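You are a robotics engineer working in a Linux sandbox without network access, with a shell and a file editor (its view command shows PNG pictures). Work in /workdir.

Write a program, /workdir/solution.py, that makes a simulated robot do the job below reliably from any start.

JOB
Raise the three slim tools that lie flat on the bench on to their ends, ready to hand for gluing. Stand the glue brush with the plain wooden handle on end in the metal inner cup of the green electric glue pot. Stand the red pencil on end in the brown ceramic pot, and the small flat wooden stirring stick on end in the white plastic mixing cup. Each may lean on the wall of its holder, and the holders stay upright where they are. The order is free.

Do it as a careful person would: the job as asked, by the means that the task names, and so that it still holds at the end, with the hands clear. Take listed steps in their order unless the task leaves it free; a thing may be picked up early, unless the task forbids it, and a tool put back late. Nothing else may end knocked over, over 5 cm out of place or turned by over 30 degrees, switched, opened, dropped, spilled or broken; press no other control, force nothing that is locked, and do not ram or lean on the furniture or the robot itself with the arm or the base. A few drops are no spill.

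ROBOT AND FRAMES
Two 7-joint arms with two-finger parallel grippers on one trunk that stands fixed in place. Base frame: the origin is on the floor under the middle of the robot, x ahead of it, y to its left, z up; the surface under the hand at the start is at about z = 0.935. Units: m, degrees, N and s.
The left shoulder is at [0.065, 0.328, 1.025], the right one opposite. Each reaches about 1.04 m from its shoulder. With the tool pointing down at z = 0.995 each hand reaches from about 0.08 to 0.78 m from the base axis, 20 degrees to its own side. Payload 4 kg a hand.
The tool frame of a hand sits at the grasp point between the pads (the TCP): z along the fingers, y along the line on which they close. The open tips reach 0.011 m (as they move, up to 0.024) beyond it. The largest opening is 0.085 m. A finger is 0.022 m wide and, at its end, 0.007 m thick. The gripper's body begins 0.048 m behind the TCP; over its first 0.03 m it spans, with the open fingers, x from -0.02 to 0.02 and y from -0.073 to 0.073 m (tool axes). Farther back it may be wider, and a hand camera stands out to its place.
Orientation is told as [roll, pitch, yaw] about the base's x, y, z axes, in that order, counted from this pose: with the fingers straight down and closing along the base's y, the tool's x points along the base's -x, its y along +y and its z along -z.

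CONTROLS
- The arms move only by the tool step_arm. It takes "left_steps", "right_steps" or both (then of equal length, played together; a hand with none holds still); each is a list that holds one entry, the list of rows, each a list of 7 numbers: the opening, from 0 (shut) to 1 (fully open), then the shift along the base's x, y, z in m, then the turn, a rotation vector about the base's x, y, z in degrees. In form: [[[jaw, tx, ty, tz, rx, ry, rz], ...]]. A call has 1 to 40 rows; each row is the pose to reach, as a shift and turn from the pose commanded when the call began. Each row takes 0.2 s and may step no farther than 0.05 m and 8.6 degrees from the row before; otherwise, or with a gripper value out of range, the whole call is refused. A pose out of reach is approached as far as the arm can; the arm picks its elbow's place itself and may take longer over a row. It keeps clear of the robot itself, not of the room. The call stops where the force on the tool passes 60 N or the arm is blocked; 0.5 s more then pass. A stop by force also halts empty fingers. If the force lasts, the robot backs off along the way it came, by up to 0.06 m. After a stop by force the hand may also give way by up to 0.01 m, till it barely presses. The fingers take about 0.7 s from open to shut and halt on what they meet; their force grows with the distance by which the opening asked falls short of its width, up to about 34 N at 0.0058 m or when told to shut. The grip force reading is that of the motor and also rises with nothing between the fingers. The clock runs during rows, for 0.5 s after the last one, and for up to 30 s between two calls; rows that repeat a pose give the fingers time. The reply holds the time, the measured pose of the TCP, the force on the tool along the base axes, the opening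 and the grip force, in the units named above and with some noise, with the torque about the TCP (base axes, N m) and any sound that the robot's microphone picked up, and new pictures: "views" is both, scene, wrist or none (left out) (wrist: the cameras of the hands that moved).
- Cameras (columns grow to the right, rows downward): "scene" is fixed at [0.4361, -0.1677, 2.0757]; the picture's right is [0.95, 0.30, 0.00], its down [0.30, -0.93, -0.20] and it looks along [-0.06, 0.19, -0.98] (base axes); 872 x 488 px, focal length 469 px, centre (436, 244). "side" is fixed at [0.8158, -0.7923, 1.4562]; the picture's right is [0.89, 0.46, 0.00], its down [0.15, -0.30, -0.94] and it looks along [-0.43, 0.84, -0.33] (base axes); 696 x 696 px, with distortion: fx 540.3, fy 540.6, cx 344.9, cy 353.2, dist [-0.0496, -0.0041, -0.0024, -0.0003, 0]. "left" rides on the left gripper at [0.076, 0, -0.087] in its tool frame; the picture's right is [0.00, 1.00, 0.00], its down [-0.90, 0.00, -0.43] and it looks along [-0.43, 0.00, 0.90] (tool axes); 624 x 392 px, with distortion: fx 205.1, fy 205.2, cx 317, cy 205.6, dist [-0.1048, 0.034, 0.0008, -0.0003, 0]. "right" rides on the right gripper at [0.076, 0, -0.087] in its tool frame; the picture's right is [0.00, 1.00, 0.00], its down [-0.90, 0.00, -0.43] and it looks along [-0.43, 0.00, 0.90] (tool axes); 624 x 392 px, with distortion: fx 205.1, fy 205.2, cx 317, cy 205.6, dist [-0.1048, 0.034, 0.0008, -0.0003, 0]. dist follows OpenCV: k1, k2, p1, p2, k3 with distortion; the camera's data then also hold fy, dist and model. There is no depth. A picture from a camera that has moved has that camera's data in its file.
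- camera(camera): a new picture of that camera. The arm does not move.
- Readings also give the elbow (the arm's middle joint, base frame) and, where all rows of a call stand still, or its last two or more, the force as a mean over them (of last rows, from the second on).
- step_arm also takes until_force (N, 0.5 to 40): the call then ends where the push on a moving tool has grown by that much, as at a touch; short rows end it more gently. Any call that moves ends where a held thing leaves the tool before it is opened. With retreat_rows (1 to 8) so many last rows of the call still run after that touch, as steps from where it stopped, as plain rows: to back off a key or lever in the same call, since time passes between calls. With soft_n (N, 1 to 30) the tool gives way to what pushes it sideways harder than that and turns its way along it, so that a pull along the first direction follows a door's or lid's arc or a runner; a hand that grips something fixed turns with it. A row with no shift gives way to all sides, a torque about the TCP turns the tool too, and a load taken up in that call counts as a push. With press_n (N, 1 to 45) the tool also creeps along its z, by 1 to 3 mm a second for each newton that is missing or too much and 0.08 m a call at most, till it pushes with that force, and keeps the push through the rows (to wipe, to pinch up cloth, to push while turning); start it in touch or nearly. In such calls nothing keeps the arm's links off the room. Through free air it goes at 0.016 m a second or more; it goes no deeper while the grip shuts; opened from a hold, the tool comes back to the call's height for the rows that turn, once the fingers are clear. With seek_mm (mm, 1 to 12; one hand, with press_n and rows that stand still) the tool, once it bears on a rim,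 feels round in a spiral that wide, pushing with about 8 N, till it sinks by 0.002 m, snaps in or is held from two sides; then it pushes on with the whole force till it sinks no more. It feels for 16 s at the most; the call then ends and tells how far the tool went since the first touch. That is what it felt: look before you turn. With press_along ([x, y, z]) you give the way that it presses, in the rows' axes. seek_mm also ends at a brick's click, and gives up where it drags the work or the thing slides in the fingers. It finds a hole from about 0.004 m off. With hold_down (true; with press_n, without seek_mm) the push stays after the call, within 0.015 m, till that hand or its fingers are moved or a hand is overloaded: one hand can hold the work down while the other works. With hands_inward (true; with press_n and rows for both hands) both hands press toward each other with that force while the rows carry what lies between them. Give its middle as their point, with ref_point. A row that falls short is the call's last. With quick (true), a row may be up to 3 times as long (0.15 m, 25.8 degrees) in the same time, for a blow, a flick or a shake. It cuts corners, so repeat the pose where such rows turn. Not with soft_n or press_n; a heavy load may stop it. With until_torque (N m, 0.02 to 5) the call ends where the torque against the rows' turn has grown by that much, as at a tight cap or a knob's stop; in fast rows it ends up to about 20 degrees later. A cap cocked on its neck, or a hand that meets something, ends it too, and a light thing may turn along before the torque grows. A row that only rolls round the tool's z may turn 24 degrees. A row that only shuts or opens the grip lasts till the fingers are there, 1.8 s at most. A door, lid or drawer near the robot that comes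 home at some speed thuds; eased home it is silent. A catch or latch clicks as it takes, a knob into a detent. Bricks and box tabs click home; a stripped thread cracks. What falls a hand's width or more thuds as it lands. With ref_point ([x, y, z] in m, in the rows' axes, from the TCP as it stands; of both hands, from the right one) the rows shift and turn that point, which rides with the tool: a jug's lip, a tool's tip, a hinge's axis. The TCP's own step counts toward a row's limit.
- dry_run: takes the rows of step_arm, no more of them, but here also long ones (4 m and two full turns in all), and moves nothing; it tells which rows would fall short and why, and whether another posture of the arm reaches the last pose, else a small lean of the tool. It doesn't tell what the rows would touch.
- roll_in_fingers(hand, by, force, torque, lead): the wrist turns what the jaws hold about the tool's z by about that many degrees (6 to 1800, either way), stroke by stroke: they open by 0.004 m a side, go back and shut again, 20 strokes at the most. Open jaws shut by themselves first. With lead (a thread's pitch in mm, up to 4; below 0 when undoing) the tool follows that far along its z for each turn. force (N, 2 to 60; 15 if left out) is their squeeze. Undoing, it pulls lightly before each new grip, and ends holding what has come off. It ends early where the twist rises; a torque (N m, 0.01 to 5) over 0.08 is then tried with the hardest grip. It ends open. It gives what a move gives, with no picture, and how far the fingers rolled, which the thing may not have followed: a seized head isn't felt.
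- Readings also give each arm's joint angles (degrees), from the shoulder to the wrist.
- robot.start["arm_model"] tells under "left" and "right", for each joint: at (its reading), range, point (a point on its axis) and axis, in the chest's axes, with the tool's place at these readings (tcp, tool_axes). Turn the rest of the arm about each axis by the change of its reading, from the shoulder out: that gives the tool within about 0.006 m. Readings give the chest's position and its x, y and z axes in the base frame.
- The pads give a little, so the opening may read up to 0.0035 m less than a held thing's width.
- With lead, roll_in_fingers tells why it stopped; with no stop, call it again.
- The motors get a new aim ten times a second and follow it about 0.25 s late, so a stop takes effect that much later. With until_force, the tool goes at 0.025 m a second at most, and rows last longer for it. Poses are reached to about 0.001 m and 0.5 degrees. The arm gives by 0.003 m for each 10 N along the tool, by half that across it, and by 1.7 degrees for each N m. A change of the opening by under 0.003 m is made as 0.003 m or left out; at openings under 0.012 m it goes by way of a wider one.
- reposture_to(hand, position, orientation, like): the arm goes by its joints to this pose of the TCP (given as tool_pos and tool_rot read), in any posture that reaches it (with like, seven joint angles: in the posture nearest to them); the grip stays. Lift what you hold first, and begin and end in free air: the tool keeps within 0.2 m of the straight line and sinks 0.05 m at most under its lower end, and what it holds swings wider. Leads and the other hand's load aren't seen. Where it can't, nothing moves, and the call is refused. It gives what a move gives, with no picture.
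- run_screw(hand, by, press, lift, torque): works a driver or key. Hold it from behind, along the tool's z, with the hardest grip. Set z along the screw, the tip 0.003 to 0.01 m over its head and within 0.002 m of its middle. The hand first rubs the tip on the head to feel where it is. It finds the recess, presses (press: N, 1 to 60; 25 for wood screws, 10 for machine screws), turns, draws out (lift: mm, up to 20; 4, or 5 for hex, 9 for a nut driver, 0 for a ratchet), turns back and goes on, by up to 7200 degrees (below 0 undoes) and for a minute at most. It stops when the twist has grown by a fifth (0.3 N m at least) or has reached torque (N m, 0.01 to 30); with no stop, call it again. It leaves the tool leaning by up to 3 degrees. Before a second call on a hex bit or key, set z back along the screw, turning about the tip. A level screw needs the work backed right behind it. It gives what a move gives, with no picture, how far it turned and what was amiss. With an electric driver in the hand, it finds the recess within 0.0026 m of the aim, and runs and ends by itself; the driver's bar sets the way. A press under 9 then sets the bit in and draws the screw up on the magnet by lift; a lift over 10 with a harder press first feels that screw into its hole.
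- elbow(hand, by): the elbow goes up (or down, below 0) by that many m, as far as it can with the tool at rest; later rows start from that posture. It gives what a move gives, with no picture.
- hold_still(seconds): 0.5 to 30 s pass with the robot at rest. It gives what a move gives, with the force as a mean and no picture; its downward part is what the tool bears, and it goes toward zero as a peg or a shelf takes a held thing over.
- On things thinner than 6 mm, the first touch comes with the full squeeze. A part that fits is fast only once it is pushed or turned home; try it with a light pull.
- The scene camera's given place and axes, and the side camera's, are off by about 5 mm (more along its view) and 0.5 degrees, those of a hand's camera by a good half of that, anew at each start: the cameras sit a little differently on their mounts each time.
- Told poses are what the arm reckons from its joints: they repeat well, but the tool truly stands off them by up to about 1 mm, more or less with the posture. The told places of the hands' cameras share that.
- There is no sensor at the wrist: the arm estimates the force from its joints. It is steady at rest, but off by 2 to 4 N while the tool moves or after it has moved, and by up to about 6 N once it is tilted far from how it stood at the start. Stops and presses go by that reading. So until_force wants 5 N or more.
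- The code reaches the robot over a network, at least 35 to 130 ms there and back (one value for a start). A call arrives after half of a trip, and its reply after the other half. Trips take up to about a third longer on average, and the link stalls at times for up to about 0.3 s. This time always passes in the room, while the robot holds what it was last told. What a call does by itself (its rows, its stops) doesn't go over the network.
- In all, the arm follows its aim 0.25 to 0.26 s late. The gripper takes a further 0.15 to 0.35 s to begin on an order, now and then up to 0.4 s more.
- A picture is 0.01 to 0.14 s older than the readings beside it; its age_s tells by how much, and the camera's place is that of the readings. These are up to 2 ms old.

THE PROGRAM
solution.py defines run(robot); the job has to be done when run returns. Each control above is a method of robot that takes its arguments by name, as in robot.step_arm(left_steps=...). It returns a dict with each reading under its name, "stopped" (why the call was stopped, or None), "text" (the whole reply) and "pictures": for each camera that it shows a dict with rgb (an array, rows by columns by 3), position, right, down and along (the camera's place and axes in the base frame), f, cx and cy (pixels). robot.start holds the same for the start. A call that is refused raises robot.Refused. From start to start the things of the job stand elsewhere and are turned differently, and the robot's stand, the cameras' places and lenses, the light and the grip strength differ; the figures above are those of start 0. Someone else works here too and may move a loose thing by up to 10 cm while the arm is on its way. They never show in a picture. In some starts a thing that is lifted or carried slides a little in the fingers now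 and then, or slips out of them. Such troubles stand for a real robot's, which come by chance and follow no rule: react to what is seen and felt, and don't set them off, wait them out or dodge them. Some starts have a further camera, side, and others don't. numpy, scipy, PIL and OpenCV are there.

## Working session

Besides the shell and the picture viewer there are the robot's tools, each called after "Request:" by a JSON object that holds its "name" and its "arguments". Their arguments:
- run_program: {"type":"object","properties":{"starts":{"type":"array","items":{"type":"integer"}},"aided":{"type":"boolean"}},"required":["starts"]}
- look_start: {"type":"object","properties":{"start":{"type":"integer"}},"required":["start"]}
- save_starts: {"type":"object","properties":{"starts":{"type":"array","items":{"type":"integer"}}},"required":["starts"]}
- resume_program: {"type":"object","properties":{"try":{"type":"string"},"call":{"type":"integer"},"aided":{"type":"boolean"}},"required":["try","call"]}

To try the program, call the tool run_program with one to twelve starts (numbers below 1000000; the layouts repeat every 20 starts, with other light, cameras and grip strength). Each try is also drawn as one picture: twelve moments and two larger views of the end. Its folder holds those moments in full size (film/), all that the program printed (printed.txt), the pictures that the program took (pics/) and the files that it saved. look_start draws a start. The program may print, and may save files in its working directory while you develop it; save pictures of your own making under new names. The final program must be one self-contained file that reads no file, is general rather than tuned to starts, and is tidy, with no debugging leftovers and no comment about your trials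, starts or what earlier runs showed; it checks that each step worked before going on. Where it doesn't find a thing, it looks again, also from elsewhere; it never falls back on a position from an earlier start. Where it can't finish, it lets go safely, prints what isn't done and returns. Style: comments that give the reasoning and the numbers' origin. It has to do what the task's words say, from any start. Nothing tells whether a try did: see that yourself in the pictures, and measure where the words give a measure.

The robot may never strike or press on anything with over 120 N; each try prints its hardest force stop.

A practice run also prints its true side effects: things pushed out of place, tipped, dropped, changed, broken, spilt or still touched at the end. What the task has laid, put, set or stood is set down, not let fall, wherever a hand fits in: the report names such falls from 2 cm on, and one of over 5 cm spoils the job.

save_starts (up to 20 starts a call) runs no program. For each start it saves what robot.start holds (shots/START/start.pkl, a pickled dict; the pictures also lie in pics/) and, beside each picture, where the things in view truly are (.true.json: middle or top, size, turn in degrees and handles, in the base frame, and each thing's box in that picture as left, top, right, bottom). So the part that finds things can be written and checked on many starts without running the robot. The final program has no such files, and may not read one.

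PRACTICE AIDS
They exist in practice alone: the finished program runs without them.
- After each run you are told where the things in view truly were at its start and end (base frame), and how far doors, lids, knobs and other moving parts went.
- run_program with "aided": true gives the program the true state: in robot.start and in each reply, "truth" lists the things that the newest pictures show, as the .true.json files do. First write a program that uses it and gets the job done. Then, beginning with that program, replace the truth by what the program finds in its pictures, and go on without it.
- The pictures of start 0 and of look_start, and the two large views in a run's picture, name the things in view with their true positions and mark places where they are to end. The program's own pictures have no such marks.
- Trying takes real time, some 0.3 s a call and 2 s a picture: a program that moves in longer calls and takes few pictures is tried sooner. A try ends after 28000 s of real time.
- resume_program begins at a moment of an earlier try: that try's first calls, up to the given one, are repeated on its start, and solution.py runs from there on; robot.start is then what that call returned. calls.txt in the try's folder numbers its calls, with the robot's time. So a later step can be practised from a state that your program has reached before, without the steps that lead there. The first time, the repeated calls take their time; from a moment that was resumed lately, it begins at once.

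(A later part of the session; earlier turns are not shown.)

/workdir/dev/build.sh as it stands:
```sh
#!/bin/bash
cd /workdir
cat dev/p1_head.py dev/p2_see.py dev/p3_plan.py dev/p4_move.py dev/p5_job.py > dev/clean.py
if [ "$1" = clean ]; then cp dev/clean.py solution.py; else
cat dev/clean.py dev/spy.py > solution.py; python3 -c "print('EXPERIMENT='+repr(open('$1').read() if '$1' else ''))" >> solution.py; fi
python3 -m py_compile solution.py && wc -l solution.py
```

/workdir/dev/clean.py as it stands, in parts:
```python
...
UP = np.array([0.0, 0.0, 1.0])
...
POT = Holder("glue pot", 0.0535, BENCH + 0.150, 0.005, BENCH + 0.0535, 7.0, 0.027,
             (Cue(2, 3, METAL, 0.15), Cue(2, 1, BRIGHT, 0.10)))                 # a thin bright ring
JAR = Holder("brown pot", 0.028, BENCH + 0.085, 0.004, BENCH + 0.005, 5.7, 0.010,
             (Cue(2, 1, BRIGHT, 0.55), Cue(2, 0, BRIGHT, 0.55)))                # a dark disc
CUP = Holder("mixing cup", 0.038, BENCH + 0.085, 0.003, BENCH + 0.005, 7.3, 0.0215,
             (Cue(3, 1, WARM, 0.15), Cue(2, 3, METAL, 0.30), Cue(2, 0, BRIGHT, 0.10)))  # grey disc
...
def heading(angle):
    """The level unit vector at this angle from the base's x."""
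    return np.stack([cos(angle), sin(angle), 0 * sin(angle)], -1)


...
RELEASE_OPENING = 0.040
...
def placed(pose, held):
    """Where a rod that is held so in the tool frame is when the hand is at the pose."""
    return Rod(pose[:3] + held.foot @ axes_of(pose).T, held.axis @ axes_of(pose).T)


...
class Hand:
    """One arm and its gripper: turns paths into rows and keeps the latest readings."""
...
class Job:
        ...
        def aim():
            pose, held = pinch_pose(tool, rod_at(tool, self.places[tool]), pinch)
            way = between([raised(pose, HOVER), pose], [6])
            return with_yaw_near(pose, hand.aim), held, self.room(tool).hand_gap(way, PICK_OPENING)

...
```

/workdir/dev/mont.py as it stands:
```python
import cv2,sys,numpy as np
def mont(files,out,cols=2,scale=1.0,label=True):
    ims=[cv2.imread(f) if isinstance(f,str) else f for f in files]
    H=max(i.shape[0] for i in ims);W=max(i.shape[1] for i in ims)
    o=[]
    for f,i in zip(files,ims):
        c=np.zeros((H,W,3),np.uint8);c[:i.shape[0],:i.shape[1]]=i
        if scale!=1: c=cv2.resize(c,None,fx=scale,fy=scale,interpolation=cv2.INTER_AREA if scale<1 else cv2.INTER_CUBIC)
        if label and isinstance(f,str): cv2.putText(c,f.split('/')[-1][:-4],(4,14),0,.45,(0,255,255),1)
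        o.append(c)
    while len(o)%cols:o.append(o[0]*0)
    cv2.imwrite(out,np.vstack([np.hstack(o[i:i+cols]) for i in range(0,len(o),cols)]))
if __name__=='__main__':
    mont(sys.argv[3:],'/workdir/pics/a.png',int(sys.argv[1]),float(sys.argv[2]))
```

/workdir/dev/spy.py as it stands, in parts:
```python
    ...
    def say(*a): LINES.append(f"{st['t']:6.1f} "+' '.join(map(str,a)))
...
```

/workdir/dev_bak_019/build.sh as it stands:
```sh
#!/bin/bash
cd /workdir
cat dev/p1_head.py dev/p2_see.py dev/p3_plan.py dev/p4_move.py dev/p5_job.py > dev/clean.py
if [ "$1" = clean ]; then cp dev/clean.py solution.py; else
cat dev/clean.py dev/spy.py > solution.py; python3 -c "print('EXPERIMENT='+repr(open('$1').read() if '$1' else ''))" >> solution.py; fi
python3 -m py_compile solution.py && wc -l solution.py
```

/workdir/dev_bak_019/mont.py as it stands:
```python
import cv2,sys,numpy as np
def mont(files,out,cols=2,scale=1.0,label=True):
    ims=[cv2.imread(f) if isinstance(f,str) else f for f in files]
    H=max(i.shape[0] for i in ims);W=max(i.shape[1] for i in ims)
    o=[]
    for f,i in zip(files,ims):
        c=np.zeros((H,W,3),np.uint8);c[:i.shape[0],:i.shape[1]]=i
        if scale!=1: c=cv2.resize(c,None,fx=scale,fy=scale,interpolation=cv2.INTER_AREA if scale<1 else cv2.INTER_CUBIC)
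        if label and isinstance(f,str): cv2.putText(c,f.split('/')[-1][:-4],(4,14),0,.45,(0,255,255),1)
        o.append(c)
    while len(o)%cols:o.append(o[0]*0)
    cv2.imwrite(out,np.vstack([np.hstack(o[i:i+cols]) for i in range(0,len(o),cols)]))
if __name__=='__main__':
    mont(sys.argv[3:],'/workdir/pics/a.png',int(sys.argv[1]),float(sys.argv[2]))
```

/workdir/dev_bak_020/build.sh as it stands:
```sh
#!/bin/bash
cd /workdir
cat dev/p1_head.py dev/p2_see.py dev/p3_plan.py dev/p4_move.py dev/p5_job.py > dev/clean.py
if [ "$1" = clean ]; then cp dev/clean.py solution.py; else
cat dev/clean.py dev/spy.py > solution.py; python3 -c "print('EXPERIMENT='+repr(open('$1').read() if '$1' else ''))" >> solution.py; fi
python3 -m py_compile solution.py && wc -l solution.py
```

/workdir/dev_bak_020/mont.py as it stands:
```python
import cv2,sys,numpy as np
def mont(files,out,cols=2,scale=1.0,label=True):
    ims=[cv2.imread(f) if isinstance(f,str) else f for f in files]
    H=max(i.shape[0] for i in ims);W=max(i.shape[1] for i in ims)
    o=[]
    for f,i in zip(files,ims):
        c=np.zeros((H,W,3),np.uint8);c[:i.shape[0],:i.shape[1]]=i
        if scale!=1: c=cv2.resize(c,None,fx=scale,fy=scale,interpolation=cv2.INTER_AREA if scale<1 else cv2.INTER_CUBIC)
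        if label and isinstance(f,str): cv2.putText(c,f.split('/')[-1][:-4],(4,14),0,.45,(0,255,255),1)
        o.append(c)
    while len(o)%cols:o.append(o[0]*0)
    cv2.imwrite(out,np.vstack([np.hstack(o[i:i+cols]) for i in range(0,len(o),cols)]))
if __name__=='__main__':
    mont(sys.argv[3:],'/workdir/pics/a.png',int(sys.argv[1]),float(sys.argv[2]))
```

Request:
{"name": "run_program", "arguments": {"starts": [120,121,122,123,124,125,126,127,128,129]}}

```text
start 120: the program ran to its end; ended at 181 s after 99 calls; force stops 0; side effects: none; picture: runs/030_start120/film.png
truly, at the start (base frame, m): glue brush middle [0.35, 0.233, 0.943], turned -90.0 degrees; glue pot liner middle [0.775, 0.15, 1.056], turned -90.0 degrees; stirring stick middle [0.369, 0.15, 0.938], turned -177.0 degrees; mixing cup middle [0.439, 0.02, 0.978], turned -39.0 degrees; pencil middle [0.393, -0.207, 0.939], turned 33.0 degrees; brush jar middle [0.423, -0.325, 0.977], turned 175.0 degrees; kitchen scale tare button middle [0.584, 0.425, 0.954], slid to -0.0 (shut 0.0, open 0.002); white keytop middle [0.65, -0.335, 0.956], turned -90.0 degrees; white keytop middle [0.65, -0.37, 0.956], turned -90.0 degrees; white keytop middle [0.65, -0.3, 0.956], turned -90.0 degrees; white keytop middle [0.65, -0.405, 0.956], turned -90.0 degrees; white keytop middle [0.65, -0.44, 0.956], turned -90.0 degrees; white keytop middle [0.65, -0.475, 0.956], turned -90.0 degrees; keytop rack middle [0.647, -0.44, 0.95], turned -90.0 degrees; white keytop middle [0.65, -0.51, 0.956], turned -90.0 degrees; white keytop middle [0.65, -0.545, 0.956], turned -90.0 degrees
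truly, at the end (base frame, m): glue brush middle [0.756, 0.164, 1.065], turned -40.0 degrees; glue pot liner middle [0.775, 0.15, 1.056], turned -90.0 degrees; stirring stick middle [0.43, 0.05, 1.019], turned 103.0 degrees; mixing cup middle [0.439, 0.019, 0.978], turned -38.0 degrees; pencil middle [0.417, -0.304, 1.024], turned -64.0 degrees; brush jar middle [0.423, -0.325, 0.977], turned 175.0 degrees; white keytop middle [0.65, -0.475, 0.956], turned -90.0 degrees; white keytop middle [0.65, -0.44, 0.956], turned -90.0 degrees; white keytop middle [0.65, -0.51, 0.956], turned -90.0 degrees; white keytop middle [0.65, -0.405, 0.956], turned -90.0 degrees; white keytop middle [0.65, -0.545, 0.956], turned -90.0 degrees; white keytop middle [0.65, -0.37, 0.956], turned -90.0 degrees; white keytop middle [0.65, -0.58, 0.956], turned -90.0 degrees; white keytop middle [0.65, -0.335, 0.956], turned -90.0 degrees; keytop rack middle [0.647, -0.44, 0.95], turned -90.0 degrees; white keytop middle [0.65, -0.3, 0.956], turned -90.0 degrees
truly, parts that move: kitchen scale tare button slides from 0 (shut) to 2 (open) mm: -0 at the start, -0 to -0 on the way, -0 at the end; dial turns from 0 (shut) to 355 (open) degrees: 0 at the start, 0 to 0 on the way, 0 at the end; glue pot switch turns from -14 (shut) to 14 (open) degrees: -14 at the start, -14 to -14 on the way, -14 at the end; liner thermometer needle turns from 0 (shut) to 270 (open) degrees: 0 at the start, 0 to 0 on the way, 0 at the end; jacket thermometer needle turns from 0 (shut) to 270 (open) degrees: 0 at the start, 0 to 0 on the way, 0 at the end

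start 121: the program ran to its end; ended at 242 s after 123 calls; force stops 0; side effects: none; picture: runs/030_start121/film.png
truly, at the start (base frame, m): glue brush middle [0.3, 0.233, 0.943], turned -90.0 degrees; glue pot liner middle [0.725, 0.15, 1.056], turned -90.0 degrees; stirring stick middle [0.339, -0.058, 0.938], turned -154.0 degrees; mixing cup middle [0.266, 0.103, 0.978], turned 83.0 degrees; pencil middle [0.262, -0.362, 0.939], turned 68.0 degrees; brush jar middle [0.28, -0.206, 0.977], turned -3.0 degrees; kitchen scale tare button middle [0.534, 0.425, 0.954], slid to -0.0 (shut 0.0, open 0.002); white keytop middle [0.6, -0.335, 0.956], turned -90.0 degrees; white keytop middle [0.6, -0.37, 0.956], turned -90.0 degrees; white keytop middle [0.6, -0.3, 0.956], turned -90.0 degrees; white keytop middle [0.6, -0.405, 0.956], turned -90.0 degrees; white keytop middle [0.6, -0.44, 0.956], turned -90.0 degrees; white keytop middle [0.6, -0.475, 0.956], turned -90.0 degrees; keytop rack middle [0.597, -0.44, 0.95], turned -90.0 degrees; white keytop middle [0.6, -0.51, 0.956], turned -90.0 degrees; white keytop middle [0.6, -0.545, 0.956], turned -90.0 degrees
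truly, at the end (base frame, m): glue brush middle [0.702, 0.145, 1.065], turned -48.0 degrees; glue pot liner middle [0.725, 0.15, 1.056], turned -90.0 degrees; stirring stick middle [0.285, 0.078, 1.019], turned -55.0 degrees; mixing cup middle [0.266, 0.103, 0.978], turned 83.0 degrees; pencil middle [0.282, -0.229, 1.024], turned -88.0 degrees; brush jar middle [0.28, -0.206, 0.977], turned -3.0 degrees; kitchen scale tare button middle [0.534, 0.425, 0.954], slid to -0.0 (shut 0.0, open 0.002); white keytop middle [0.6, -0.475, 0.956], turned -90.0 degrees; white keytop middle [0.6, -0.44, 0.956], turned -90.0 degrees; white keytop middle [0.6, -0.51, 0.956], turned -90.0 degrees; white keytop middle [0.6, -0.405, 0.956], turned -90.0 degrees; white keytop middle [0.6, -0.545, 0.956], turned -90.0 degrees; white keytop middle [0.6, -0.37, 0.956], turned -90.0 degrees; polishing rag middle [0.362, 0.745, 0.938], its own corners [[0.251, 0.832, 0.938], [0.278, 0.635, 0.941], [0.473, 0.661, 0.939], [0.449, 0.855, 0.938]], 100% lying open; white keytop middle [0.6, -0.58, 0.956], turned -90.0 degrees; white keytop middle [0.6, -0.335, 0.956], turned -90.0 degrees
truly, parts that move: kitchen scale tare button slides from 0 (shut) to 2 (open) mm: -0 at the start, -0 to -0 on the way, -0 at the end; glue pot switch turns from -14 (shut) to 14 (open) degrees: -14 at the start, -14 to -14 on the way, -14 at the end; jacket thermometer needle turns from 0 (shut) to 270 (open) degrees: 0 at the start, 0 to 0 on the way, 0 at the end; dial turns from 0 (shut) to 355 (open) degrees: 0 at the start, 0 to 0 on the way, 0 at the end
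Setback with the glue brush: it is hemmed in, and is first laid down where there is room.

start 122: the program ran to its end; ended at 195 s after 97 calls; force stops 0; side effects: none; picture: runs/030_start122/film.png
truly, at the start (base frame, m): glue brush middle [0.25, 0.283, 0.943], turned -90.0 degrees; glue pot liner middle [0.675, 0.2, 1.056], turned -90.0 degrees; stirring stick middle [0.224, 0.119, 0.938], turned 107.0 degrees; mixing cup middle [0.353, 0.192, 0.978], turned 165.0 degrees; pencil middle [0.278, -0.037, 0.939], turned -1.0 degrees; brush jar middle [0.353, 0.04, 0.977], turned -96.0 degrees; white keytop middle [0.55, -0.355, 0.956], turned -90.0 degrees; white keytop middle [0.55, -0.32, 0.956], turned -90.0 degrees; white keytop middle [0.55, -0.285, 0.956], turned -90.0 degrees; white keytop middle [0.55, -0.39, 0.956], turned -90.0 degrees; white keytop middle [0.55, -0.25, 0.956], turned -90.0 degrees; white keytop middle [0.55, -0.425, 0.956], turned -90.0 degrees; kitchen scale tare button middle [0.484, 0.475, 0.954], slid to -0.0 (shut 0.0, open 0.002); keytop rack middle [0.547, -0.39, 0.95], turned -90.0 degrees; jacket thermometer needle middle [0.563, 0.23, 0.983], turned to 0.0 degrees (shut 0.0, open 270.0); white keytop middle [0.55, -0.46, 0.956], turned -90.0 degrees
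truly, at the end (base frame, m): glue brush middle [0.643, 0.177, 1.089], turned 135.0 degrees; glue pot liner middle [0.675, 0.199, 1.056], turned -91.0 degrees; stirring stick middle [0.356, 0.223, 1.018], turned -94.0 degrees; mixing cup middle [0.353, 0.192, 0.978], turned 165.0 degrees; pencil middle [0.356, 0.022, 1.015], turned 96.0 degrees; brush jar middle [0.353, 0.04, 0.977], turned -96.0 degrees; kitchen scale tare button middle [0.484, 0.475, 0.954], slid to -0.0 (shut 0.0, open 0.002); white keytop middle [0.55, -0.46, 0.956], turned -90.0 degrees; white keytop middle [0.55, -0.425, 0.956], turned -90.0 degrees; white keytop middle [0.55, -0.495, 0.956], turned -90.0 degrees; white keytop middle [0.55, -0.39, 0.956], turned -90.0 degrees; white keytop middle [0.55, -0.53, 0.956], turned -90.0 degrees; white keytop middle [0.55, -0.355, 0.956], turned -90.0 degrees; white keytop middle [0.55, -0.32, 0.956], turned -90.0 degrees; keytop rack middle [0.547, -0.39, 0.95], turned -90.0 degrees; white keytop middle [0.55, -0.285, 0.956], turned -90.0 degrees
truly, parts that move: kitchen scale tare button slides from 0 (shut) to 2 (open) mm: -0 at the start, -0 to -0 on the way, -0 at the end; jacket thermometer needle turns from 0 (shut) to 270 (open) degrees: 0 at the start, 0 to 0 on the way, 0 at the end; liner thermometer needle turns from 0 (shut) to 270 (open) degrees: 0 at the start, 0 to 0 on the way, 0 at the end; glue pot switch turns from -14 (shut) to 14 (open) degrees: -14 at the start, -14 to -14 on the way, -14 at the end; dial turns from 0 (shut) to 355 (open) degrees: 0 at the start, 0 to 0 on the way, 0 at the end; ink pad lid turns from 0 (shut) to 165 (open) degrees: -0 at the start, -0 to -0 on the way, -0 at the end

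start 123: the program ran to its end; ended at 237 s after 117 calls; force stops 0; side effects: none; picture: runs/030_start123/film.png
truly, at the start (base frame, m): glue brush middle [0.3, 0.233, 0.943], turned -90.0 degrees; glue pot liner middle [0.725, 0.15, 1.056], turned -90.0 degrees; stirring stick middle [0.286, 0.04, 0.938], turned -104.0 degrees; mixing cup middle [0.402, 0.127, 0.978], turned 82.0 degrees; pencil middle [0.412, -0.244, 0.939], turned 9.0 degrees; brush jar middle [0.336, -0.133, 0.977], turned -101.0 degrees; kitchen scale tare button middle [0.534, 0.425, 0.954], slid to -0.0 (shut 0.0, open 0.002); white keytop middle [0.6, -0.335, 0.956], turned -90.0 degrees; white keytop middle [0.6, -0.37, 0.956], turned -90.0 degrees; white keytop middle [0.6, -0.3, 0.956], turned -90.0 degrees; white keytop middle [0.6, -0.405, 0.956], turned -90.0 degrees; white keytop middle [0.6, -0.44, 0.956], turned -90.0 degrees; white keytop middle [0.6, -0.475, 0.956], turned -90.0 degrees; keytop rack middle [0.597, -0.44, 0.95], turned -90.0 degrees; white keytop middle [0.6, -0.51, 0.956], turned -90.0 degrees; white keytop middle [0.6, -0.545, 0.956], turned -90.0 degrees
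truly, at the end (base frame, m): glue brush middle [0.685, 0.138, 1.089], turned 133.0 degrees; glue pot liner middle [0.725, 0.15, 1.056], turned -90.0 degrees; stirring stick middle [0.406, 0.096, 1.018], turned -83.0 degrees; mixing cup middle [0.402, 0.127, 0.978], turned 82.0 degrees; pencil middle [0.335, -0.155, 1.024], turned 80.0 degrees; brush jar middle [0.336, -0.133, 0.977], turned -101.0 degrees; kitchen scale tare button middle [0.534, 0.425, 0.954], slid to -0.0 (shut 0.0, open 0.002); white keytop middle [0.6, -0.475, 0.956], turned -90.0 degrees; white keytop middle [0.6, -0.44, 0.956], turned -90.0 degrees; white keytop middle [0.6, -0.51, 0.956], turned -90.0 degrees; white keytop middle [0.6, -0.405, 0.956], turned -90.0 degrees; white keytop middle [0.6, -0.545, 0.956], turned -90.0 degrees; white keytop middle [0.6, -0.37, 0.956], turned -90.0 degrees; polishing rag middle [0.362, 0.745, 0.938], its own corners [[0.251, 0.832, 0.938], [0.278, 0.635, 0.941], [0.473, 0.661, 0.939], [0.449, 0.855, 0.938]], 100% lying open; white keytop middle [0.6, -0.58, 0.956], turned -90.0 degrees; white keytop middle [0.6, -0.335, 0.956], turned -90.0 degrees
truly, parts that move: kitchen scale tare button slides from 0 (shut) to 2 (open) mm: -0 at the start, -0 to -0 on the way, -0 at the end; glue pot switch turns from -14 (shut) to 14 (open) degrees: -14 at the start, -14 to -14 on the way, -14 at the end; ink pad lid turns from 0 (shut) to 165 (open) degrees: -0 at the start, -0 to -0 on the way, -0 at the end; dial turns from 0 (shut) to 355 (open) degrees: 0 at the start, 0 to 0 on the way, 0 at the end; jacket thermometer needle turns from 0 (shut) to 270 (open) degrees: 0 at the start, 0 to 0 on the way, 0 at the end; liner thermometer needle turns from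 0 (shut) to 270 (open) degrees: 0 at the start, 0 to 0 on the way, 0 at the end
Setback with the glue brush: the left hand didn't arrive (stopped in row 7 (left hand): the held thing left the tool; the commanded pose is now the measured one).

start 124: the program ran to its end; ended at 223 s after 106 calls; force stops 0; side effects: none; picture: runs/030_start124/film.png
truly, at the start (base frame, m): glue brush middle [0.35, 0.183, 0.943], turned -90.0 degrees; glue pot liner middle [0.775, 0.1, 1.056], turned -90.0 degrees; stirring stick middle [0.321, 0.075, 0.938], turned -68.0 degrees; mixing cup middle [0.466, -0.03, 0.978], turned -27.0 degrees; pencil middle [0.351, -0.245, 0.939], turned -134.0 degrees; brush jar middle [0.436, -0.134, 0.977], turned -87.0 degrees; kitchen scale tare button middle [0.584, 0.375, 0.954], slid to -0.0 (shut 0.0, open 0.002); white keytop middle [0.65, -0.35, 0.956], turned -90.0 degrees; white keytop middle [0.65, -0.385, 0.956], turned -90.0 degrees; white keytop middle [0.65, -0.42, 0.956], turned -90.0 degrees; white keytop middle [0.65, -0.455, 0.956], turned -90.0 degrees; white keytop middle [0.65, -0.49, 0.956], turned -90.0 degrees; white keytop middle [0.65, -0.525, 0.956], turned -90.0 degrees; kitchen scale middle [0.67, 0.43, 0.944], turned -90.0 degrees; keytop rack middle [0.647, -0.49, 0.95], turned -90.0 degrees; key lead middle [0.682, -0.262, 0.944], turned -90.0 degrees
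truly, at the end (base frame, m): glue brush middle [0.741, 0.129, 1.088], turned 57.0 degrees; glue pot liner middle [0.772, 0.1, 1.056], turned -94.0 degrees; stirring stick middle [0.452, 0.001, 1.018], turned -68.0 degrees; mixing cup middle [0.464, -0.029, 0.978], turned -29.0 degrees; pencil middle [0.436, -0.157, 1.025], turned -96.0 degrees; brush jar middle [0.436, -0.134, 0.977], turned -86.0 degrees; polishing rag middle [0.412, 0.695, 0.938], its own corners [[0.301, 0.782, 0.938], [0.328, 0.585, 0.941], [0.523, 0.611, 0.939], [0.499, 0.805, 0.938]], 100% lying open; kitchen scale tare button middle [0.584, 0.375, 0.954], slid to -0.0 (shut 0.0, open 0.002); white keytop middle [0.65, -0.455, 0.956], turned -90.0 degrees; white keytop middle [0.65, -0.49, 0.956], turned -90.0 degrees; white keytop middle [0.65, -0.42, 0.956], turned -90.0 degrees; white keytop middle [0.65, -0.525, 0.956], turned -90.0 degrees; white keytop middle [0.65, -0.385, 0.956], turned -90.0 degrees; white keytop middle [0.65, -0.56, 0.956], turned -90.0 degrees; white keytop middle [0.65, -0.35, 0.956], turned -90.0 degrees; sanding block middle [0.6, 0.63, 0.95], turned -10.0 degrees
truly, parts that move: kitchen scale tare button slides from 0 (shut) to 2 (open) mm: -0 at the start, -0 to -0 on the way, -0 at the end; dial turns from 0 (shut) to 355 (open) degrees: 0 at the start, 0 to 0 on the way, 0 at the end; glue pot switch turns from -14 (shut) to 14 (open) degrees: -14 at the start, -14 to -14 on the way, -14 at the end; liner thermometer needle turns from 0 (shut) to 270 (open) degrees: 0 at the start, 0 to 0 on the way, 0 at the end; jacket thermometer needle turns from 0 (shut) to 270 (open) degrees: 0 at the start, 0 to 0 on the way, 0 at the end
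Setback with the stirring stick: the left hand didn't arrive (stopped in row 10 (left hand): the held thing left the tool; the commanded pose is now the measured one).

start 125: the program ran to its end; ended at 213 s after 103 calls; force stops 0; side effects: none; picture: runs/030_start125/film.png
truly, at the start (base frame, m): glue brush middle [0.35, 0.233, 0.943], turned -90.0 degrees; glue pot liner middle [0.775, 0.15, 1.056], turned -90.0 degrees; stirring stick middle [0.344, -0.119, 0.938], turned 90.0 degrees; mixing cup middle [0.438, 0.138, 0.978], turned -134.0 degrees; pencil middle [0.413, -0.12, 0.939], turned -105.0 degrees; brush jar middle [0.442, -0.259, 0.977], turned -148.0 degrees; kitchen scale tare button middle [0.584, 0.425, 0.954], slid to -0.0 (shut 0.0, open 0.002); white keytop middle [0.65, -0.335, 0.956], turned -90.0 degrees; white keytop middle [0.65, -0.37, 0.956], turned -90.0 degrees; white keytop middle [0.65, -0.3, 0.956], turned -90.0 degrees; white keytop middle [0.65, -0.405, 0.956], turned -90.0 degrees; white keytop middle [0.65, -0.44, 0.956], turned -90.0 degrees; white keytop middle [0.65, -0.475, 0.956], turned -90.0 degrees; keytop rack middle [0.647, -0.44, 0.95], turned -90.0 degrees; white keytop middle [0.65, -0.51, 0.956], turned -90.0 degrees; white keytop middle [0.65, -0.545, 0.956], turned -90.0 degrees
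truly, at the end (base frame, m): glue brush middle [0.752, 0.156, 1.065], turned 77.0 degrees; glue pot liner middle [0.775, 0.15, 1.056], turned -90.0 degrees; stirring stick middle [0.439, 0.107, 1.019], turned -90.0 degrees; mixing cup middle [0.438, 0.138, 0.978], turned -134.0 degrees; pencil middle [0.436, -0.281, 1.024], turned -113.0 degrees; brush jar middle [0.442, -0.259, 0.977], turned -148.0 degrees; kitchen scale tare button middle [0.584, 0.425, 0.954], slid to -0.0 (shut 0.0, open 0.002); polishing rag middle [0.412, 0.745, 0.938], its own corners [[0.301, 0.832, 0.938], [0.328, 0.635, 0.941], [0.523, 0.661, 0.939], [0.499, 0.855, 0.938]], 100% lying open; white keytop middle [0.65, -0.475, 0.956], turned -90.0 degrees; white keytop middle [0.65, -0.44, 0.956], turned -90.0 degrees; white keytop middle [0.65, -0.51, 0.956], turned -90.0 degrees; white keytop middle [0.65, -0.405, 0.956], turned -90.0 degrees; white keytop middle [0.65, -0.545, 0.956], turned -90.0 degrees; white keytop middle [0.65, -0.37, 0.956], turned -90.0 degrees; white keytop middle [0.65, -0.58, 0.956], turned -90.0 degrees; white keytop middle [0.65, -0.335, 0.956], turned -90.0 degrees
truly, parts that move: kitchen scale tare button slides from 0 (shut) to 2 (open) mm: -0 at the start, -0 to -0 on the way, -0 at the end; glue pot switch turns from -14 (shut) to 14 (open) degrees: -14 at the start, -14 to -14 on the way, -14 at the end; jacket thermometer needle turns from 0 (shut) to 270 (open) degrees: 0 at the start, 0 to 0 on the way, 0 at the end; dial turns from 0 (shut) to 355 (open) degrees: 0 at the start, 0 to 0 on the way, 0 at the end

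start 126: the program ran to its end; ended at 254 s after 113 calls; force stops 0; side effects: none; picture: runs/030_start126/film.png
truly, at the start (base frame, m): glue brush middle [0.35, 0.183, 0.943], turned -90.0 degrees; glue pot liner middle [0.775, 0.1, 1.056], turned -90.0 degrees; stirring stick middle [0.347, 0.067, 0.938], turned 80.0 degrees; mixing cup middle [0.466, 0.09, 0.978], turned 71.0 degrees; pencil middle [0.419, -0.364, 0.939], turned -20.0 degrees; brush jar middle [0.322, -0.28, 0.977], turned -92.0 degrees; kitchen scale tare button middle [0.584, 0.375, 0.954], slid to -0.0 (shut 0.0, open 0.002); white keytop middle [0.65, -0.35, 0.956], turned -90.0 degrees; white keytop middle [0.65, -0.385, 0.956], turned -90.0 degrees; white keytop middle [0.65, -0.42, 0.956], turned -90.0 degrees; white keytop middle [0.65, -0.455, 0.956], turned -90.0 degrees; white keytop middle [0.65, -0.49, 0.956], turned -90.0 degrees; white keytop middle [0.65, -0.525, 0.956], turned -90.0 degrees; kitchen scale middle [0.67, 0.43, 0.944], turned -90.0 degrees; keytop rack middle [0.647, -0.49, 0.95], turned -90.0 degrees; key lead middle [0.682, -0.262, 0.944], turned -90.0 degrees
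truly, at the end (base frame, m): glue brush middle [0.742, 0.126, 1.089], turned 133.0 degrees; glue pot liner middle [0.775, 0.1, 1.056], turned -90.0 degrees; stirring stick middle [0.436, 0.078, 1.019], turned 19.0 degrees; mixing cup middle [0.466, 0.089, 0.978], turned 72.0 degrees; pencil middle [0.318, -0.302, 1.024], turned -97.0 degrees; brush jar middle [0.322, -0.28, 0.977], turned -92.0 degrees; polishing rag middle [0.412, 0.695, 0.938], its own corners [[0.301, 0.782, 0.938], [0.328, 0.585, 0.941], [0.523, 0.611, 0.939], [0.499, 0.805, 0.938]], 100% lying open; kitchen scale tare button middle [0.584, 0.375, 0.954], slid to -0.0 (shut 0.0, open 0.002); white keytop middle [0.65, -0.455, 0.956], turned -90.0 degrees; white keytop middle [0.65, -0.49, 0.956], turned -90.0 degrees; white keytop middle [0.65, -0.42, 0.956], turned -90.0 degrees; white keytop middle [0.65, -0.525, 0.956], turned -90.0 degrees; white keytop middle [0.65, -0.385, 0.956], turned -90.0 degrees; white keytop middle [0.65, -0.56, 0.956], turned -90.0 degrees; white keytop middle [0.65, -0.35, 0.956], turned -90.0 degrees; sanding block middle [0.6, 0.63, 0.95], turned -10.0 degrees
truly, parts that move: kitchen scale tare button slides from 0 (shut) to 2 (open) mm: -0 at the start, -0 to -0 on the way, -0 at the end; glue pot switch turns from -14 (shut) to 14 (open) degrees: -14 at the start, -14 to -14 on the way, -14 at the end; dial turns from 0 (shut) to 355 (open) degrees: 0 at the start, 0 to 0 on the way, 0 at the end; jacket thermometer needle turns from 0 (shut) to 270 (open) degrees: 0 at the start, 0 to 0 on the way, 0 at the end

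start 127: the program ran to its end; ended at 204 s after 109 calls; force stops 0; side effects: none; picture: runs/030_start127/film.png
truly, at the start (base frame, m): glue brush middle [0.3, 0.183, 0.943], turned -90.0 degrees; glue pot liner middle [0.725, 0.1, 1.056], turned -90.0 degrees; stirring stick middle [0.346, -0.022, 0.938], turned -10.0 degrees; mixing cup middle [0.374, 0.088, 0.978], turned -9.0 degrees; pencil middle [0.365, -0.295, 0.939], turned -76.0 degrees; brush jar middle [0.406, -0.157, 0.977], turned 89.0 degrees; kitchen scale tare button middle [0.534, 0.375, 0.954], slid to -0.0 (shut 0.0, open 0.002); white keytop middle [0.6, -0.35, 0.956], turned -90.0 degrees; white keytop middle [0.6, -0.385, 0.956], turned -90.0 degrees; white keytop middle [0.6, -0.42, 0.956], turned -90.0 degrees; white keytop middle [0.6, -0.455, 0.956], turned -90.0 degrees; white keytop middle [0.6, -0.49, 0.956], turned -90.0 degrees; kitchen scale middle [0.62, 0.43, 0.944], turned -90.0 degrees; key lead middle [0.632, -0.262, 0.944], turned -90.0 degrees; white keytop middle [0.6, -0.525, 0.956], turned -90.0 degrees; keytop rack middle [0.597, -0.49, 0.95], turned -90.0 degrees
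truly, at the end (base frame, m): glue brush middle [0.703, 0.108, 1.066], turned 71.0 degrees; glue pot liner middle [0.725, 0.1, 1.056], turned -90.0 degrees; stirring stick middle [0.387, 0.056, 1.019], turned 111.0 degrees; mixing cup middle [0.375, 0.085, 0.978], turned -7.0 degrees; pencil middle [0.405, -0.18, 1.025], turned 84.0 degrees; brush jar middle [0.406, -0.157, 0.977], turned 89.0 degrees; kitchen scale tare button middle [0.534, 0.375, 0.954], slid to -0.0 (shut 0.0, open 0.002); polishing rag middle [0.362, 0.695, 0.938], its own corners [[0.251, 0.782, 0.938], [0.278, 0.585, 0.941], [0.473, 0.611, 0.939], [0.449, 0.805, 0.938]], 100% lying open; white keytop middle [0.6, -0.455, 0.956], turned -90.0 degrees; white keytop middle [0.6, -0.49, 0.956], turned -90.0 degrees; white keytop middle [0.6, -0.42, 0.956], turned -90.0 degrees; white keytop middle [0.6, -0.525, 0.956], turned -90.0 degrees; white keytop middle [0.6, -0.385, 0.956], turned -90.0 degrees; white keytop middle [0.6, -0.56, 0.956], turned -90.0 degrees; white keytop middle [0.6, -0.35, 0.956], turned -90.0 degrees; white keytop middle [0.6, -0.595, 0.956], turned -90.0 degrees
truly, parts that move: kitchen scale tare button slides from 0 (shut) to 2 (open) mm: -0 at the start, -0 to -0 on the way, -0 at the end; glue pot switch turns from -14 (shut) to 14 (open) degrees: -14 at the start, -14 to -14 on the way, -14 at the end; dial turns from 0 (shut) to 355 (open) degrees: 0 at the start, 0 to 0 on the way, 0 at the end; jacket thermometer needle turns from 0 (shut) to 270 (open) degrees: 0 at the start, 0 to 0 on the way, 0 at the end

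start 128: the program ran to its end; ended at 192 s after 97 calls; force stops 0; side effects: none; picture: runs/030_start128/film.png
truly, at the start (base frame, m): glue brush middle [0.25, 0.233, 0.943], turned -90.0 degrees; glue pot liner middle [0.675, 0.15, 1.056], turned -90.0 degrees; stirring stick middle [0.261, -0.032, 0.938], turned -35.0 degrees; mixing cup middle [0.368, 0.302, 0.978], turned 172.0 degrees; pencil middle [0.329, -0.383, 0.939], turned 7.0 degrees; brush jar middle [0.268, -0.295, 0.977], turned 95.0 degrees; kitchen scale tare button middle [0.484, 0.425, 0.954], slid to -0.0 (shut 0.0, open 0.002); white keytop middle [0.55, -0.335, 0.956], turned -90.0 degrees; white keytop middle [0.55, -0.37, 0.956], turned -90.0 degrees; white keytop middle [0.55, -0.3, 0.956], turned -90.0 degrees; white keytop middle [0.55, -0.405, 0.956], turned -90.0 degrees; white keytop middle [0.55, -0.44, 0.956], turned -90.0 degrees; white keytop middle [0.55, -0.475, 0.956], turned -90.0 degrees; keytop rack middle [0.547, -0.44, 0.95], turned -90.0 degrees; white keytop middle [0.55, -0.51, 0.956], turned -90.0 degrees; kitchen scale middle [0.57, 0.48, 0.944], turned -90.0 degrees
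truly, at the end (base frame, m): glue brush middle [0.633, 0.166, 1.087], turned 72.0 degrees; glue pot liner middle [0.672, 0.15, 1.056], turned -92.0 degrees; stirring stick middle [0.358, 0.334, 1.019], turned -75.0 degrees; mixing cup middle [0.366, 0.303, 0.978], turned 169.0 degrees; pencil middle [0.259, -0.316, 1.024], turned 71.0 degrees; brush jar middle [0.268, -0.295, 0.977], turned 95.0 degrees; kitchen scale tare button middle [0.484, 0.425, 0.954], slid to -0.0 (shut 0.0, open 0.002); white keytop middle [0.55, -0.475, 0.956], turned -90.0 degrees; white keytop middle [0.55, -0.44, 0.956], turned -90.0 degrees; white keytop middle [0.55, -0.51, 0.956], turned -90.0 degrees; white keytop middle [0.55, -0.405, 0.956], turned -90.0 degrees; white keytop middle [0.55, -0.545, 0.956], turned -90.0 degrees; white keytop middle [0.55, -0.37, 0.956], turned -90.0 degrees; white keytop middle [0.55, -0.58, 0.956], turned -90.0 degrees; white keytop middle [0.55, -0.335, 0.956], turned -90.0 degrees; keytop rack middle [0.547, -0.44, 0.95], turned -90.0 degrees
truly, parts that move: kitchen scale tare button slides from 0 (shut) to 2 (open) mm: -0 at the start, -0 to -0 on the way, -0 at the end; glue pot switch turns from -14 (shut) to 14 (open) degrees: -14 at the start, -14 to -14 on the way, -14 at the end; ink pad lid turns from 0 (shut) to 165 (open) degrees: -0 at the start, -0 to -0 on the way, -0 at the end; dial turns from 0 (shut) to 355 (open) degrees: 0 at the start, 0 to 0 on the way, 0 at the end; jacket thermometer needle turns from 0 (shut) to 270 (open) degrees: 0 at the start, 0 to 0 on the way, 0 at the end

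start 129: the program ran to its end; ended at 175 s after 92 calls; force stops 0; side effects: none; picture: runs/030_start129/film.png
truly, at the start (base frame, m): glue brush middle [0.35, 0.183, 0.943], turned -90.0 degrees; glue pot liner middle [0.775, 0.1, 1.056], turned -90.0 degrees; stirring stick middle [0.391, 0.224, 0.938], turned 172.0 degrees; mixing cup middle [0.456, 0.093, 0.978], turned -65.0 degrees; pencil middle [0.489, -0.308, 0.939], turned 82.0 degrees; brush jar middle [0.453, -0.097, 0.977], turned -60.0 degrees; kitchen scale tare button middle [0.584, 0.375, 0.954], slid to -0.0 (shut 0.0, open 0.002); white keytop middle [0.65, -0.35, 0.956], turned -90.0 degrees; white keytop middle [0.65, -0.385, 0.956], turned -90.0 degrees; white keytop middle [0.65, -0.42, 0.956], turned -90.0 degrees; white keytop middle [0.65, -0.455, 0.956], turned -90.0 degrees; white keytop middle [0.65, -0.49, 0.956], turned -90.0 degrees; white keytop middle [0.65, -0.525, 0.956], turned -90.0 degrees; kitchen scale middle [0.67, 0.43, 0.944], turned -90.0 degrees; keytop rack middle [0.647, -0.49, 0.95], turned -90.0 degrees; key lead middle [0.682, -0.262, 0.944], turned -90.0 degrees
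truly, at the end (base frame, m): glue brush middle [0.746, 0.13, 1.088], turned 57.0 degrees; glue pot liner middle [0.775, 0.1, 1.056], turned -90.0 degrees; stirring stick middle [0.455, 0.124, 1.019], turned 92.0 degrees; mixing cup middle [0.456, 0.093, 0.978], turned -65.0 degrees; pencil middle [0.431, -0.098, 1.023], turned 5.0 degrees; brush jar middle [0.453, -0.097, 0.977], turned -60.0 degrees; polishing rag middle [0.412, 0.695, 0.938], its own corners [[0.301, 0.782, 0.938], [0.328, 0.585, 0.941], [0.523, 0.611, 0.939], [0.499, 0.805, 0.938]], 100% lying open; kitchen scale tare button middle [0.584, 0.375, 0.954], slid to -0.0 (shut 0.0, open 0.002); white keytop middle [0.65, -0.455, 0.956], turned -90.0 degrees; white keytop middle [0.65, -0.49, 0.956], turned -90.0 degrees; white keytop middle [0.65, -0.42, 0.956], turned -90.0 degrees; white keytop middle [0.65, -0.525, 0.956], turned -90.0 degrees; white keytop middle [0.65, -0.385, 0.956], turned -90.0 degrees; white keytop middle [0.65, -0.56, 0.956], turned -90.0 degrees; white keytop middle [0.65, -0.35, 0.956], turned -90.0 degrees; sanding block middle [0.6, 0.63, 0.95], turned -10.0 degrees
truly, parts that move: kitchen scale tare button slides from 0 (shut) to 2 (open) mm: -0 at the start, -0 to -0 on the way, -0 at the end; glue pot switch turns from -14 (shut) to 14 (open) degrees: -14 at the start, -14 to -14 on the way, -14 at the end; dial turns from 0 (shut) to 355 (open) degrees: 0 at the start, 0 to 0 on the way, 0 at the end; liner thermometer needle turns from 0 (shut) to 270 (open) degrees: 0 at the start, 0 to 0 on the way, 0 at the end; jacket thermometer needle turns from 0 (shut) to 270 (open) degrees: 0 at the start, 0 to 0 on the way, 0 at the end
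```

```bash
cd /workdir && cp solution.py good/solution_030.py; rm good/solution_030_untested.py; for d in runs/0*_start*; do if [ -f $d/lines.txt ]; then a=$(grep 'standing.*glue brush' $d/lines.txt | head -1 | sed 's/.*true//'); b=$(grep END $d/lines.txt | sed "s/.*\[('glue/('glue/"); echo "$d | $a | $b"; fi; done | grep -v '|  |' | tail -70 | cut -c6-130; ls runs/030_start120/pics | grep png | tr '\n' ' '
```

```text
012_start22 |  9 [0.988, 1.189] | ('glue brush', 9), ('stirring stick', 101), ('pencil', 99)]
012_start24 |  8 [0.988, 1.189] | ('glue brush', 8), ('stirring stick', 99), ('pencil', 115)]
014_start20 |  43 [0.986, 1.144] | ('glue brush', 43), ('stirring stick', 99), ('pencil', 89)]
014_start21 |  8 [0.988, 1.189] | ('glue brush', 8), ('stirring stick', 98), ('pencil', 101)]
014_start23 |  90 [0.933, 0.953] | ('glue brush', 11), ('stirring stick', 99), ('pencil', 119)]
014_start25 |  10 [0.988, 1.188] | ('glue brush', 10), ('stirring stick', 99), ('pencil', 116)]
014_start26 |  11 [0.988, 1.188] | ('glue brush', 11), ('stirring stick', 99), ('pencil', 115)]
014_start27 |  9 [0.988, 1.189] | ('glue brush', 9), ('stirring stick', 99), ('pencil', 96)]
014_start28 |  7 [0.988, 1.189] | ('glue brush', 7), ('stirring stick', 99), ('pencil', 107)]
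014_start29 |  9 [0.988, 1.189] | ('glue brush', 9), ('stirring stick', 99), ('pencil', 97)]
014_start30 |  9 [0.988, 1.189] | ('glue brush', 9), ('stirring stick', 99), ('pencil', 114)]
014_start31 |  9 [0.988, 1.189] | ('glue brush', 9), ('stirring stick', 102), ('pencil', 115)]
014_start32 |  43 [0.986, 1.145] | ('glue brush', 43), ('stirring stick', 125), ('pencil', 101)]
014_start33 |  15 [0.988, 1.186] | ('glue brush', 15), ('stirring stick', 99), ('pencil', 96)]
015_start13 |  9 [0.988, 1.189] | ('glue brush', 9), ('stirring stick', 101), ('pencil', 98)]
015_start14 |  9 [0.988, 1.189] | ('glue brush', 9), ('stirring stick', 98), ('pencil', 97)]
015_start17 |  10 [0.988, 1.188] | ('glue brush', 10), ('stirring stick', 98), ('pencil', 97)]
015_start23 |  8 [0.988, 1.189] | ('glue brush', 8), ('stirring stick', 100), ('pencil', 98)]
015_start26 |  8 [0.988, 1.189] | ('glue brush', 8), ('stirring stick', 99), ('pencil', 86)]
015_start32 |  90 [0.932, 0.955] | ('glue brush', 90), ('stirring stick', 125), ('pencil', 117)]
015_start34 |  9 [0.988, 1.189] | ('glue brush', 9), ('stirring stick', 125), ('pencil', 96)]
015_start35 |  13 [0.988, 1.187] | ('glue brush', 13), ('stirring stick', 103), ('pencil', 109)]
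015_start36 |  9 [0.988, 1.189] | ('glue brush', 9), ('stirring stick', 0), ('pencil', 97)]
015_start37 |  9 [0.988, 1.189] | ('glue brush', 9), ('stirring stick', 99), ('pencil', 96)]
016_start32 |  90 [0.933, 0.953] | ('glue brush', 90), ('stirring stick', 125), ('pencil', 114)]
016_start36 |  14 [0.987, 1.187] | ('glue brush', 14), ('stirring stick', 125), ('pencil', 118)]
016_start38 |  90 [0.931, 0.955] | ('glue brush', 43), ('stirring stick', 101), ('pencil', 95)]
016_start39 |  11 [0.988, 1.188] | ('glue brush', 11), ('stirring stick', 98), ('pencil', 95)]
016_start40 |  90 [0.933, 0.953] | ('glue brush', 11), ('stirring stick', 125), ('pencil', 101)]
016_start41 |  12 [0.988, 1.188] | ('glue brush', 12), ('stirring stick', 125), ('pencil', 93)]
017_start32 |  9 [0.988, 1.189] | ('glue brush', 9), ('stirring stick', 125), ('pencil', 103)]
017_start36 |  90 [0.931, 0.955] | ('glue brush', 89), ('stirring stick', 102), ('pencil', 97)]
017_start38 |  13 [0.987, 1.187] | ('glue brush', 13), ('stirring stick', 98), ('pencil', 119)]
017_start40 |  12 [0.988, 1.188] | ('glue brush', 12), ('stirring stick', 99), ('pencil', 65)]
017_start42 |  9 [0.988, 1.189] | ('glue brush', 9), ('stirring stick', 125), ('pencil', 101)]
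017_start43 |  42 [0.986, 1.146] | ('glue brush', 42), ('stirring stick', 97), ('pencil', 98)]
018_start44 |  10 [0.988, 1.188] | ('glue brush', 10), ('stirring stick', 99), ('pencil', 100)]
018_start45 |  9 [0.988, 1.188] | ('glue brush', 9), ('stirring stick', 99), ('pencil', 98)]
018_start46 |  17 [0.987, 1.185] | ('glue brush', 17), ('stirring stick', 98), ('pencil', 119)]
018_start47 |  10 [0.988, 1.188] | ('glue brush', 10), ('stirring stick', 125), ('pencil', 118)]
018_start48 |  12 [0.988, 1.187] | ('glue brush', 12), ('stirring stick', 99), ('pencil', 103)]
018_start49 |  12 [0.988, 1.187] | ('glue brush', 12), ('stirring stick', 99), ('pencil', 94)]
018_start50 |  10 [0.988, 1.188] | ('glue brush', 10), ('stirring stick', 102), ('pencil', 117)]
018_start51 |  10 [0.988, 1.188] | ('glue brush', 10), ('stirring stick', 99), ('pencil', 98)]
018_start52 |  8 [0.988, 1.189] | ('glue brush', 8), ('stirring stick', 125), ('pencil', 116)]
018_start53 |  17 [0.987, 1.185] | ('glue brush', 17), ('stirring stick', 98), ('pencil', 98)]
018_start54 |  12 [0.988, 1.187] | ('glue brush', 12), ('stirring stick', 98), ('pencil', 101)]
018_start55 |  16 [0.987, 1.185] | ('glue brush', 16), ('stirring stick', 100), ('pencil', 104)]
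019_start46 |  20 [0.987, 1.182] | ('glue brush', 20), ('stirring stick', 101), ('pencil', 98)]
019_start47 |  9 [0.988, 1.189] | ('glue brush', 9), ('stirring stick', 102), ('pencil', 97)]
019_start52 |  10 [0.988, 1.188] | ('glue brush', 10), ('stirring stick', 97), ('pencil', 117)]
019_start55 |  11 [0.988, 1.188] | ('glue brush', 11), ('stirring stick', 97), ('pencil', 101)]
019_start56 |  13 [0.988, 1.187] | ('glue brush', 13), ('stirring stick', 101), ('pencil', 99)]
019_start57 |  16 [0.988, 1.185] | ('glue brush', 16), ('stirring stick', 97), ('pencil', 61)]
019_start58 |  8 [0.988, 1.189] | ('glue brush', 8), ('stirring stick', 97), ('pencil', 98)]
019_start59 |  10 [0.988, 1.188] | ('glue brush', 10), ('stirring stick', 97), ('pencil', 100)]
021_start1 |  10 [0.988, 1.189] | ('glue brush', 10), ('stirring stick', 97), ('pencil', 97)]
021_start2 |  9 [0.988, 1.189] | ('glue brush', 9), ('stirring stick', 97), ('pencil', 118)]
021_start8 |  17 [0.987, 1.184] | ('glue brush', 17), ('stirring stick', 97), ('pencil', 96)]
021_start9 |  13 [0.987, 1.188] | ('glue brush', 13), ('stirring stick', 97), ('pencil', 101)]
022_start26 |  8 [0.988, 1.189] | ('glue brush', 8), ('stirring stick', 97), ('pencil', 101)]
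022_start31 |  12 [0.988, 1.188] | ('glue brush', 12), ('stirring stick', 100), ('pencil', 97)]
022_start36 |  7 [0.988, 1.189] | ('glue brush', 7), ('stirring stick', 102), ('pencil', 81)]
022_start9 |  11 [0.988, 1.188] | ('glue brush', 11), ('stirring stick', 97), ('pencil', 102)]
025_start101 |  7 [0.989, 1.189] | ('glue brush', 7), ('stirring stick', 99), ('pencil', 98)]
025_start38 |  7 [0.988, 1.189] | ('glue brush', 7), ('stirring stick', 100), ('pencil', 76)]
025_start50 |  12 [0.988, 1.187] | ('glue brush', 12), ('stirring stick', 98), ('pencil', 89)]
028_start111 |  6 [0.988, 1.189] | ('glue brush', 6), ('stirring stick', 99), ('pencil', 99)]
028_start116 |  7 [0.988, 1.189] | ('glue brush', 7), ('stirring stick', 55), ('pencil', 96)]
029_start116 |  7 [0.988, 1.189] | ('glue brush', 7), ('stirring stick', 0), ('pencil', 0)]
000_left.png 000_right.png 000_scene.png 000_side.png 005_scene.png 008_left.png 010_left.png 014_right.png 018_left.png 022_left.png 025_left.png 028_left.png 032_left.png 035_left.png 038_left.png 041_left.png 042_scene.png 044_left.png 045_scene.png 049_scene.png 052_left.png 055_left.png 057_scene.png 060_left.png 063_left.png 067_left.png 070_left.png 072_left.png 073_scene.png 075_left.png 076_scene.png 080_scene.png 083_left.png 086_left.png 088_scene.png 090_right.png 094_right.png 097_right.png 099_right.png 102_right.png 103_scene.png 105_right.png 106_scene.png 110_scene.png 113_right.png 115_right.png 118_scene.png 119_scene.png 
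```

View /workdir/runs/030_start120/film.png

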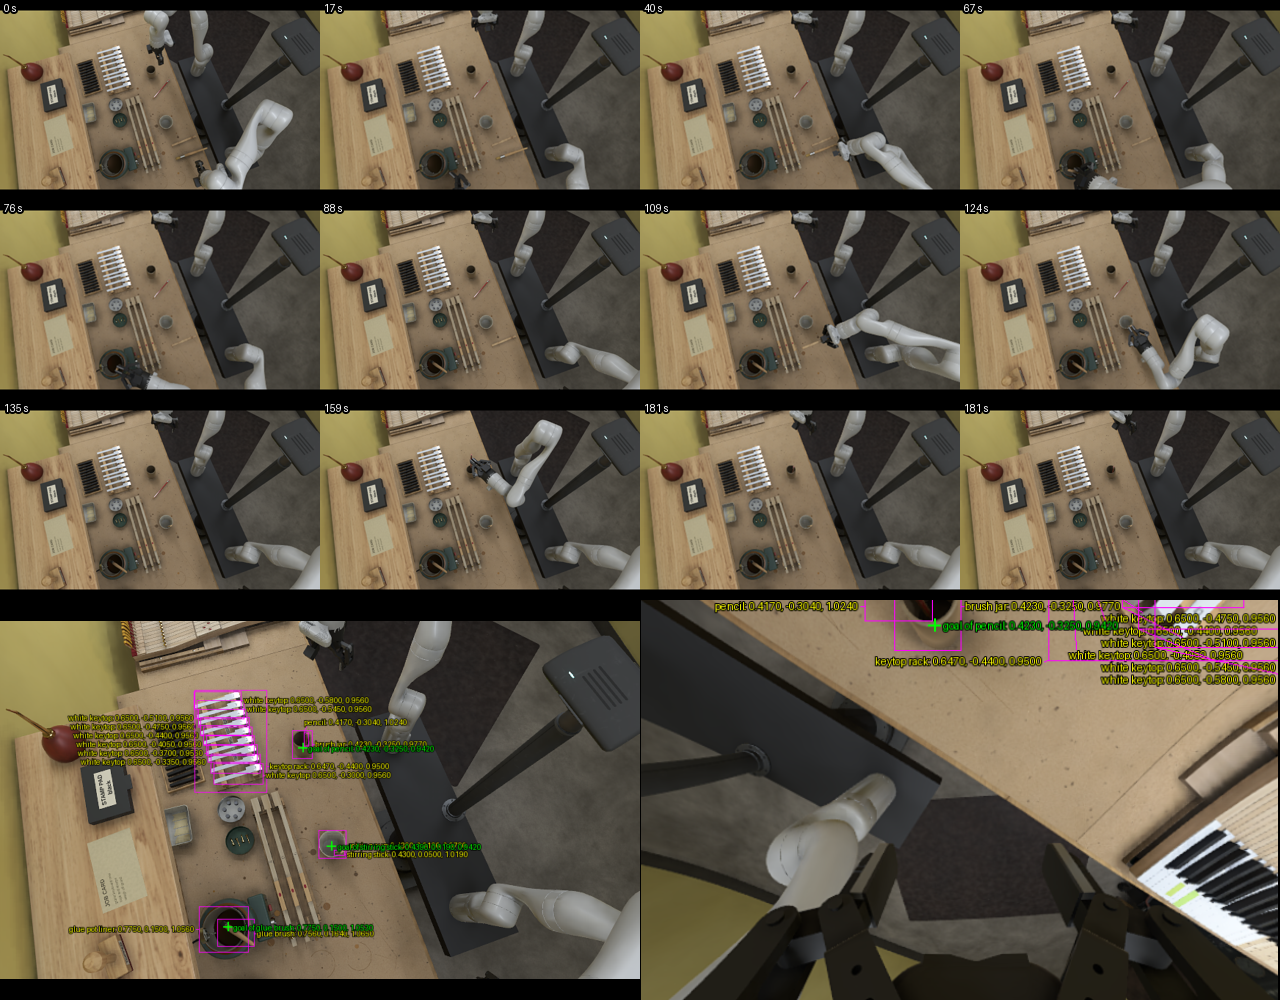

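```bash
cd /workdir && cat > dev/x_lean.py <<'E'
import numpy as np
_g=Hand.grip; _s=Job.stand
def grip(self,opening,_g=_g,say=say,T=T,st=st,robot=robot):
    if opening!=RELEASE_OPENING: return _g(self,opening)
    tool=st['tool']; job=st['job']; TN={POT:'glue pot liner',JAR:'brush jar',CUP:'mixing cup'}
    def rep(tag):
        r=robot.camera(camera=self.name)
        for t in r['truth']:
            if t['name'] in (tool.name,TN[tool.holder]): T[t['name']]=t
        t=T[tool.name]; h=np.array(T[TN[tool.holder]]['centre'])
        a=heading(self.aim[3]); M=np.array([a,np.cross(UP,a),UP]); b=placed(self.pose,self.held)
        say('!!LEAN',tag,tool.name,'true mid',(M@(np.array(t['centre'])-[*h[:2],tool.holder.floor])*1000).round(0),'tilt',t['tilt'],
            'believed mid',(M@(b.foot+b.axis*tool.length/2-[*h[:2],tool.holder.floor])*1000).round(0),'holder err',(M[:2,:2]@(job.places[tool.holder]-h[:2])*1000).round(0),'F',r[self.name+'_ft_force'])
        return t
    t=rep('before'); say('!!REC',t,self.aim)
    _g(self,opening); rep('after ')
def stand(self,hand,tool,_s=_s):
    _s(self,hand,tool); raise RuntimeError
Hand.grip=grip; Job.stand=stand
E
bash dev/build.sh dev/x_lean.py; P=runs/030_start120/pics; python dev/mont.py 3 1.0 $P/041_left.png $P/044_left.png $P/052_left.png
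```

```text
1410 solution.py
```

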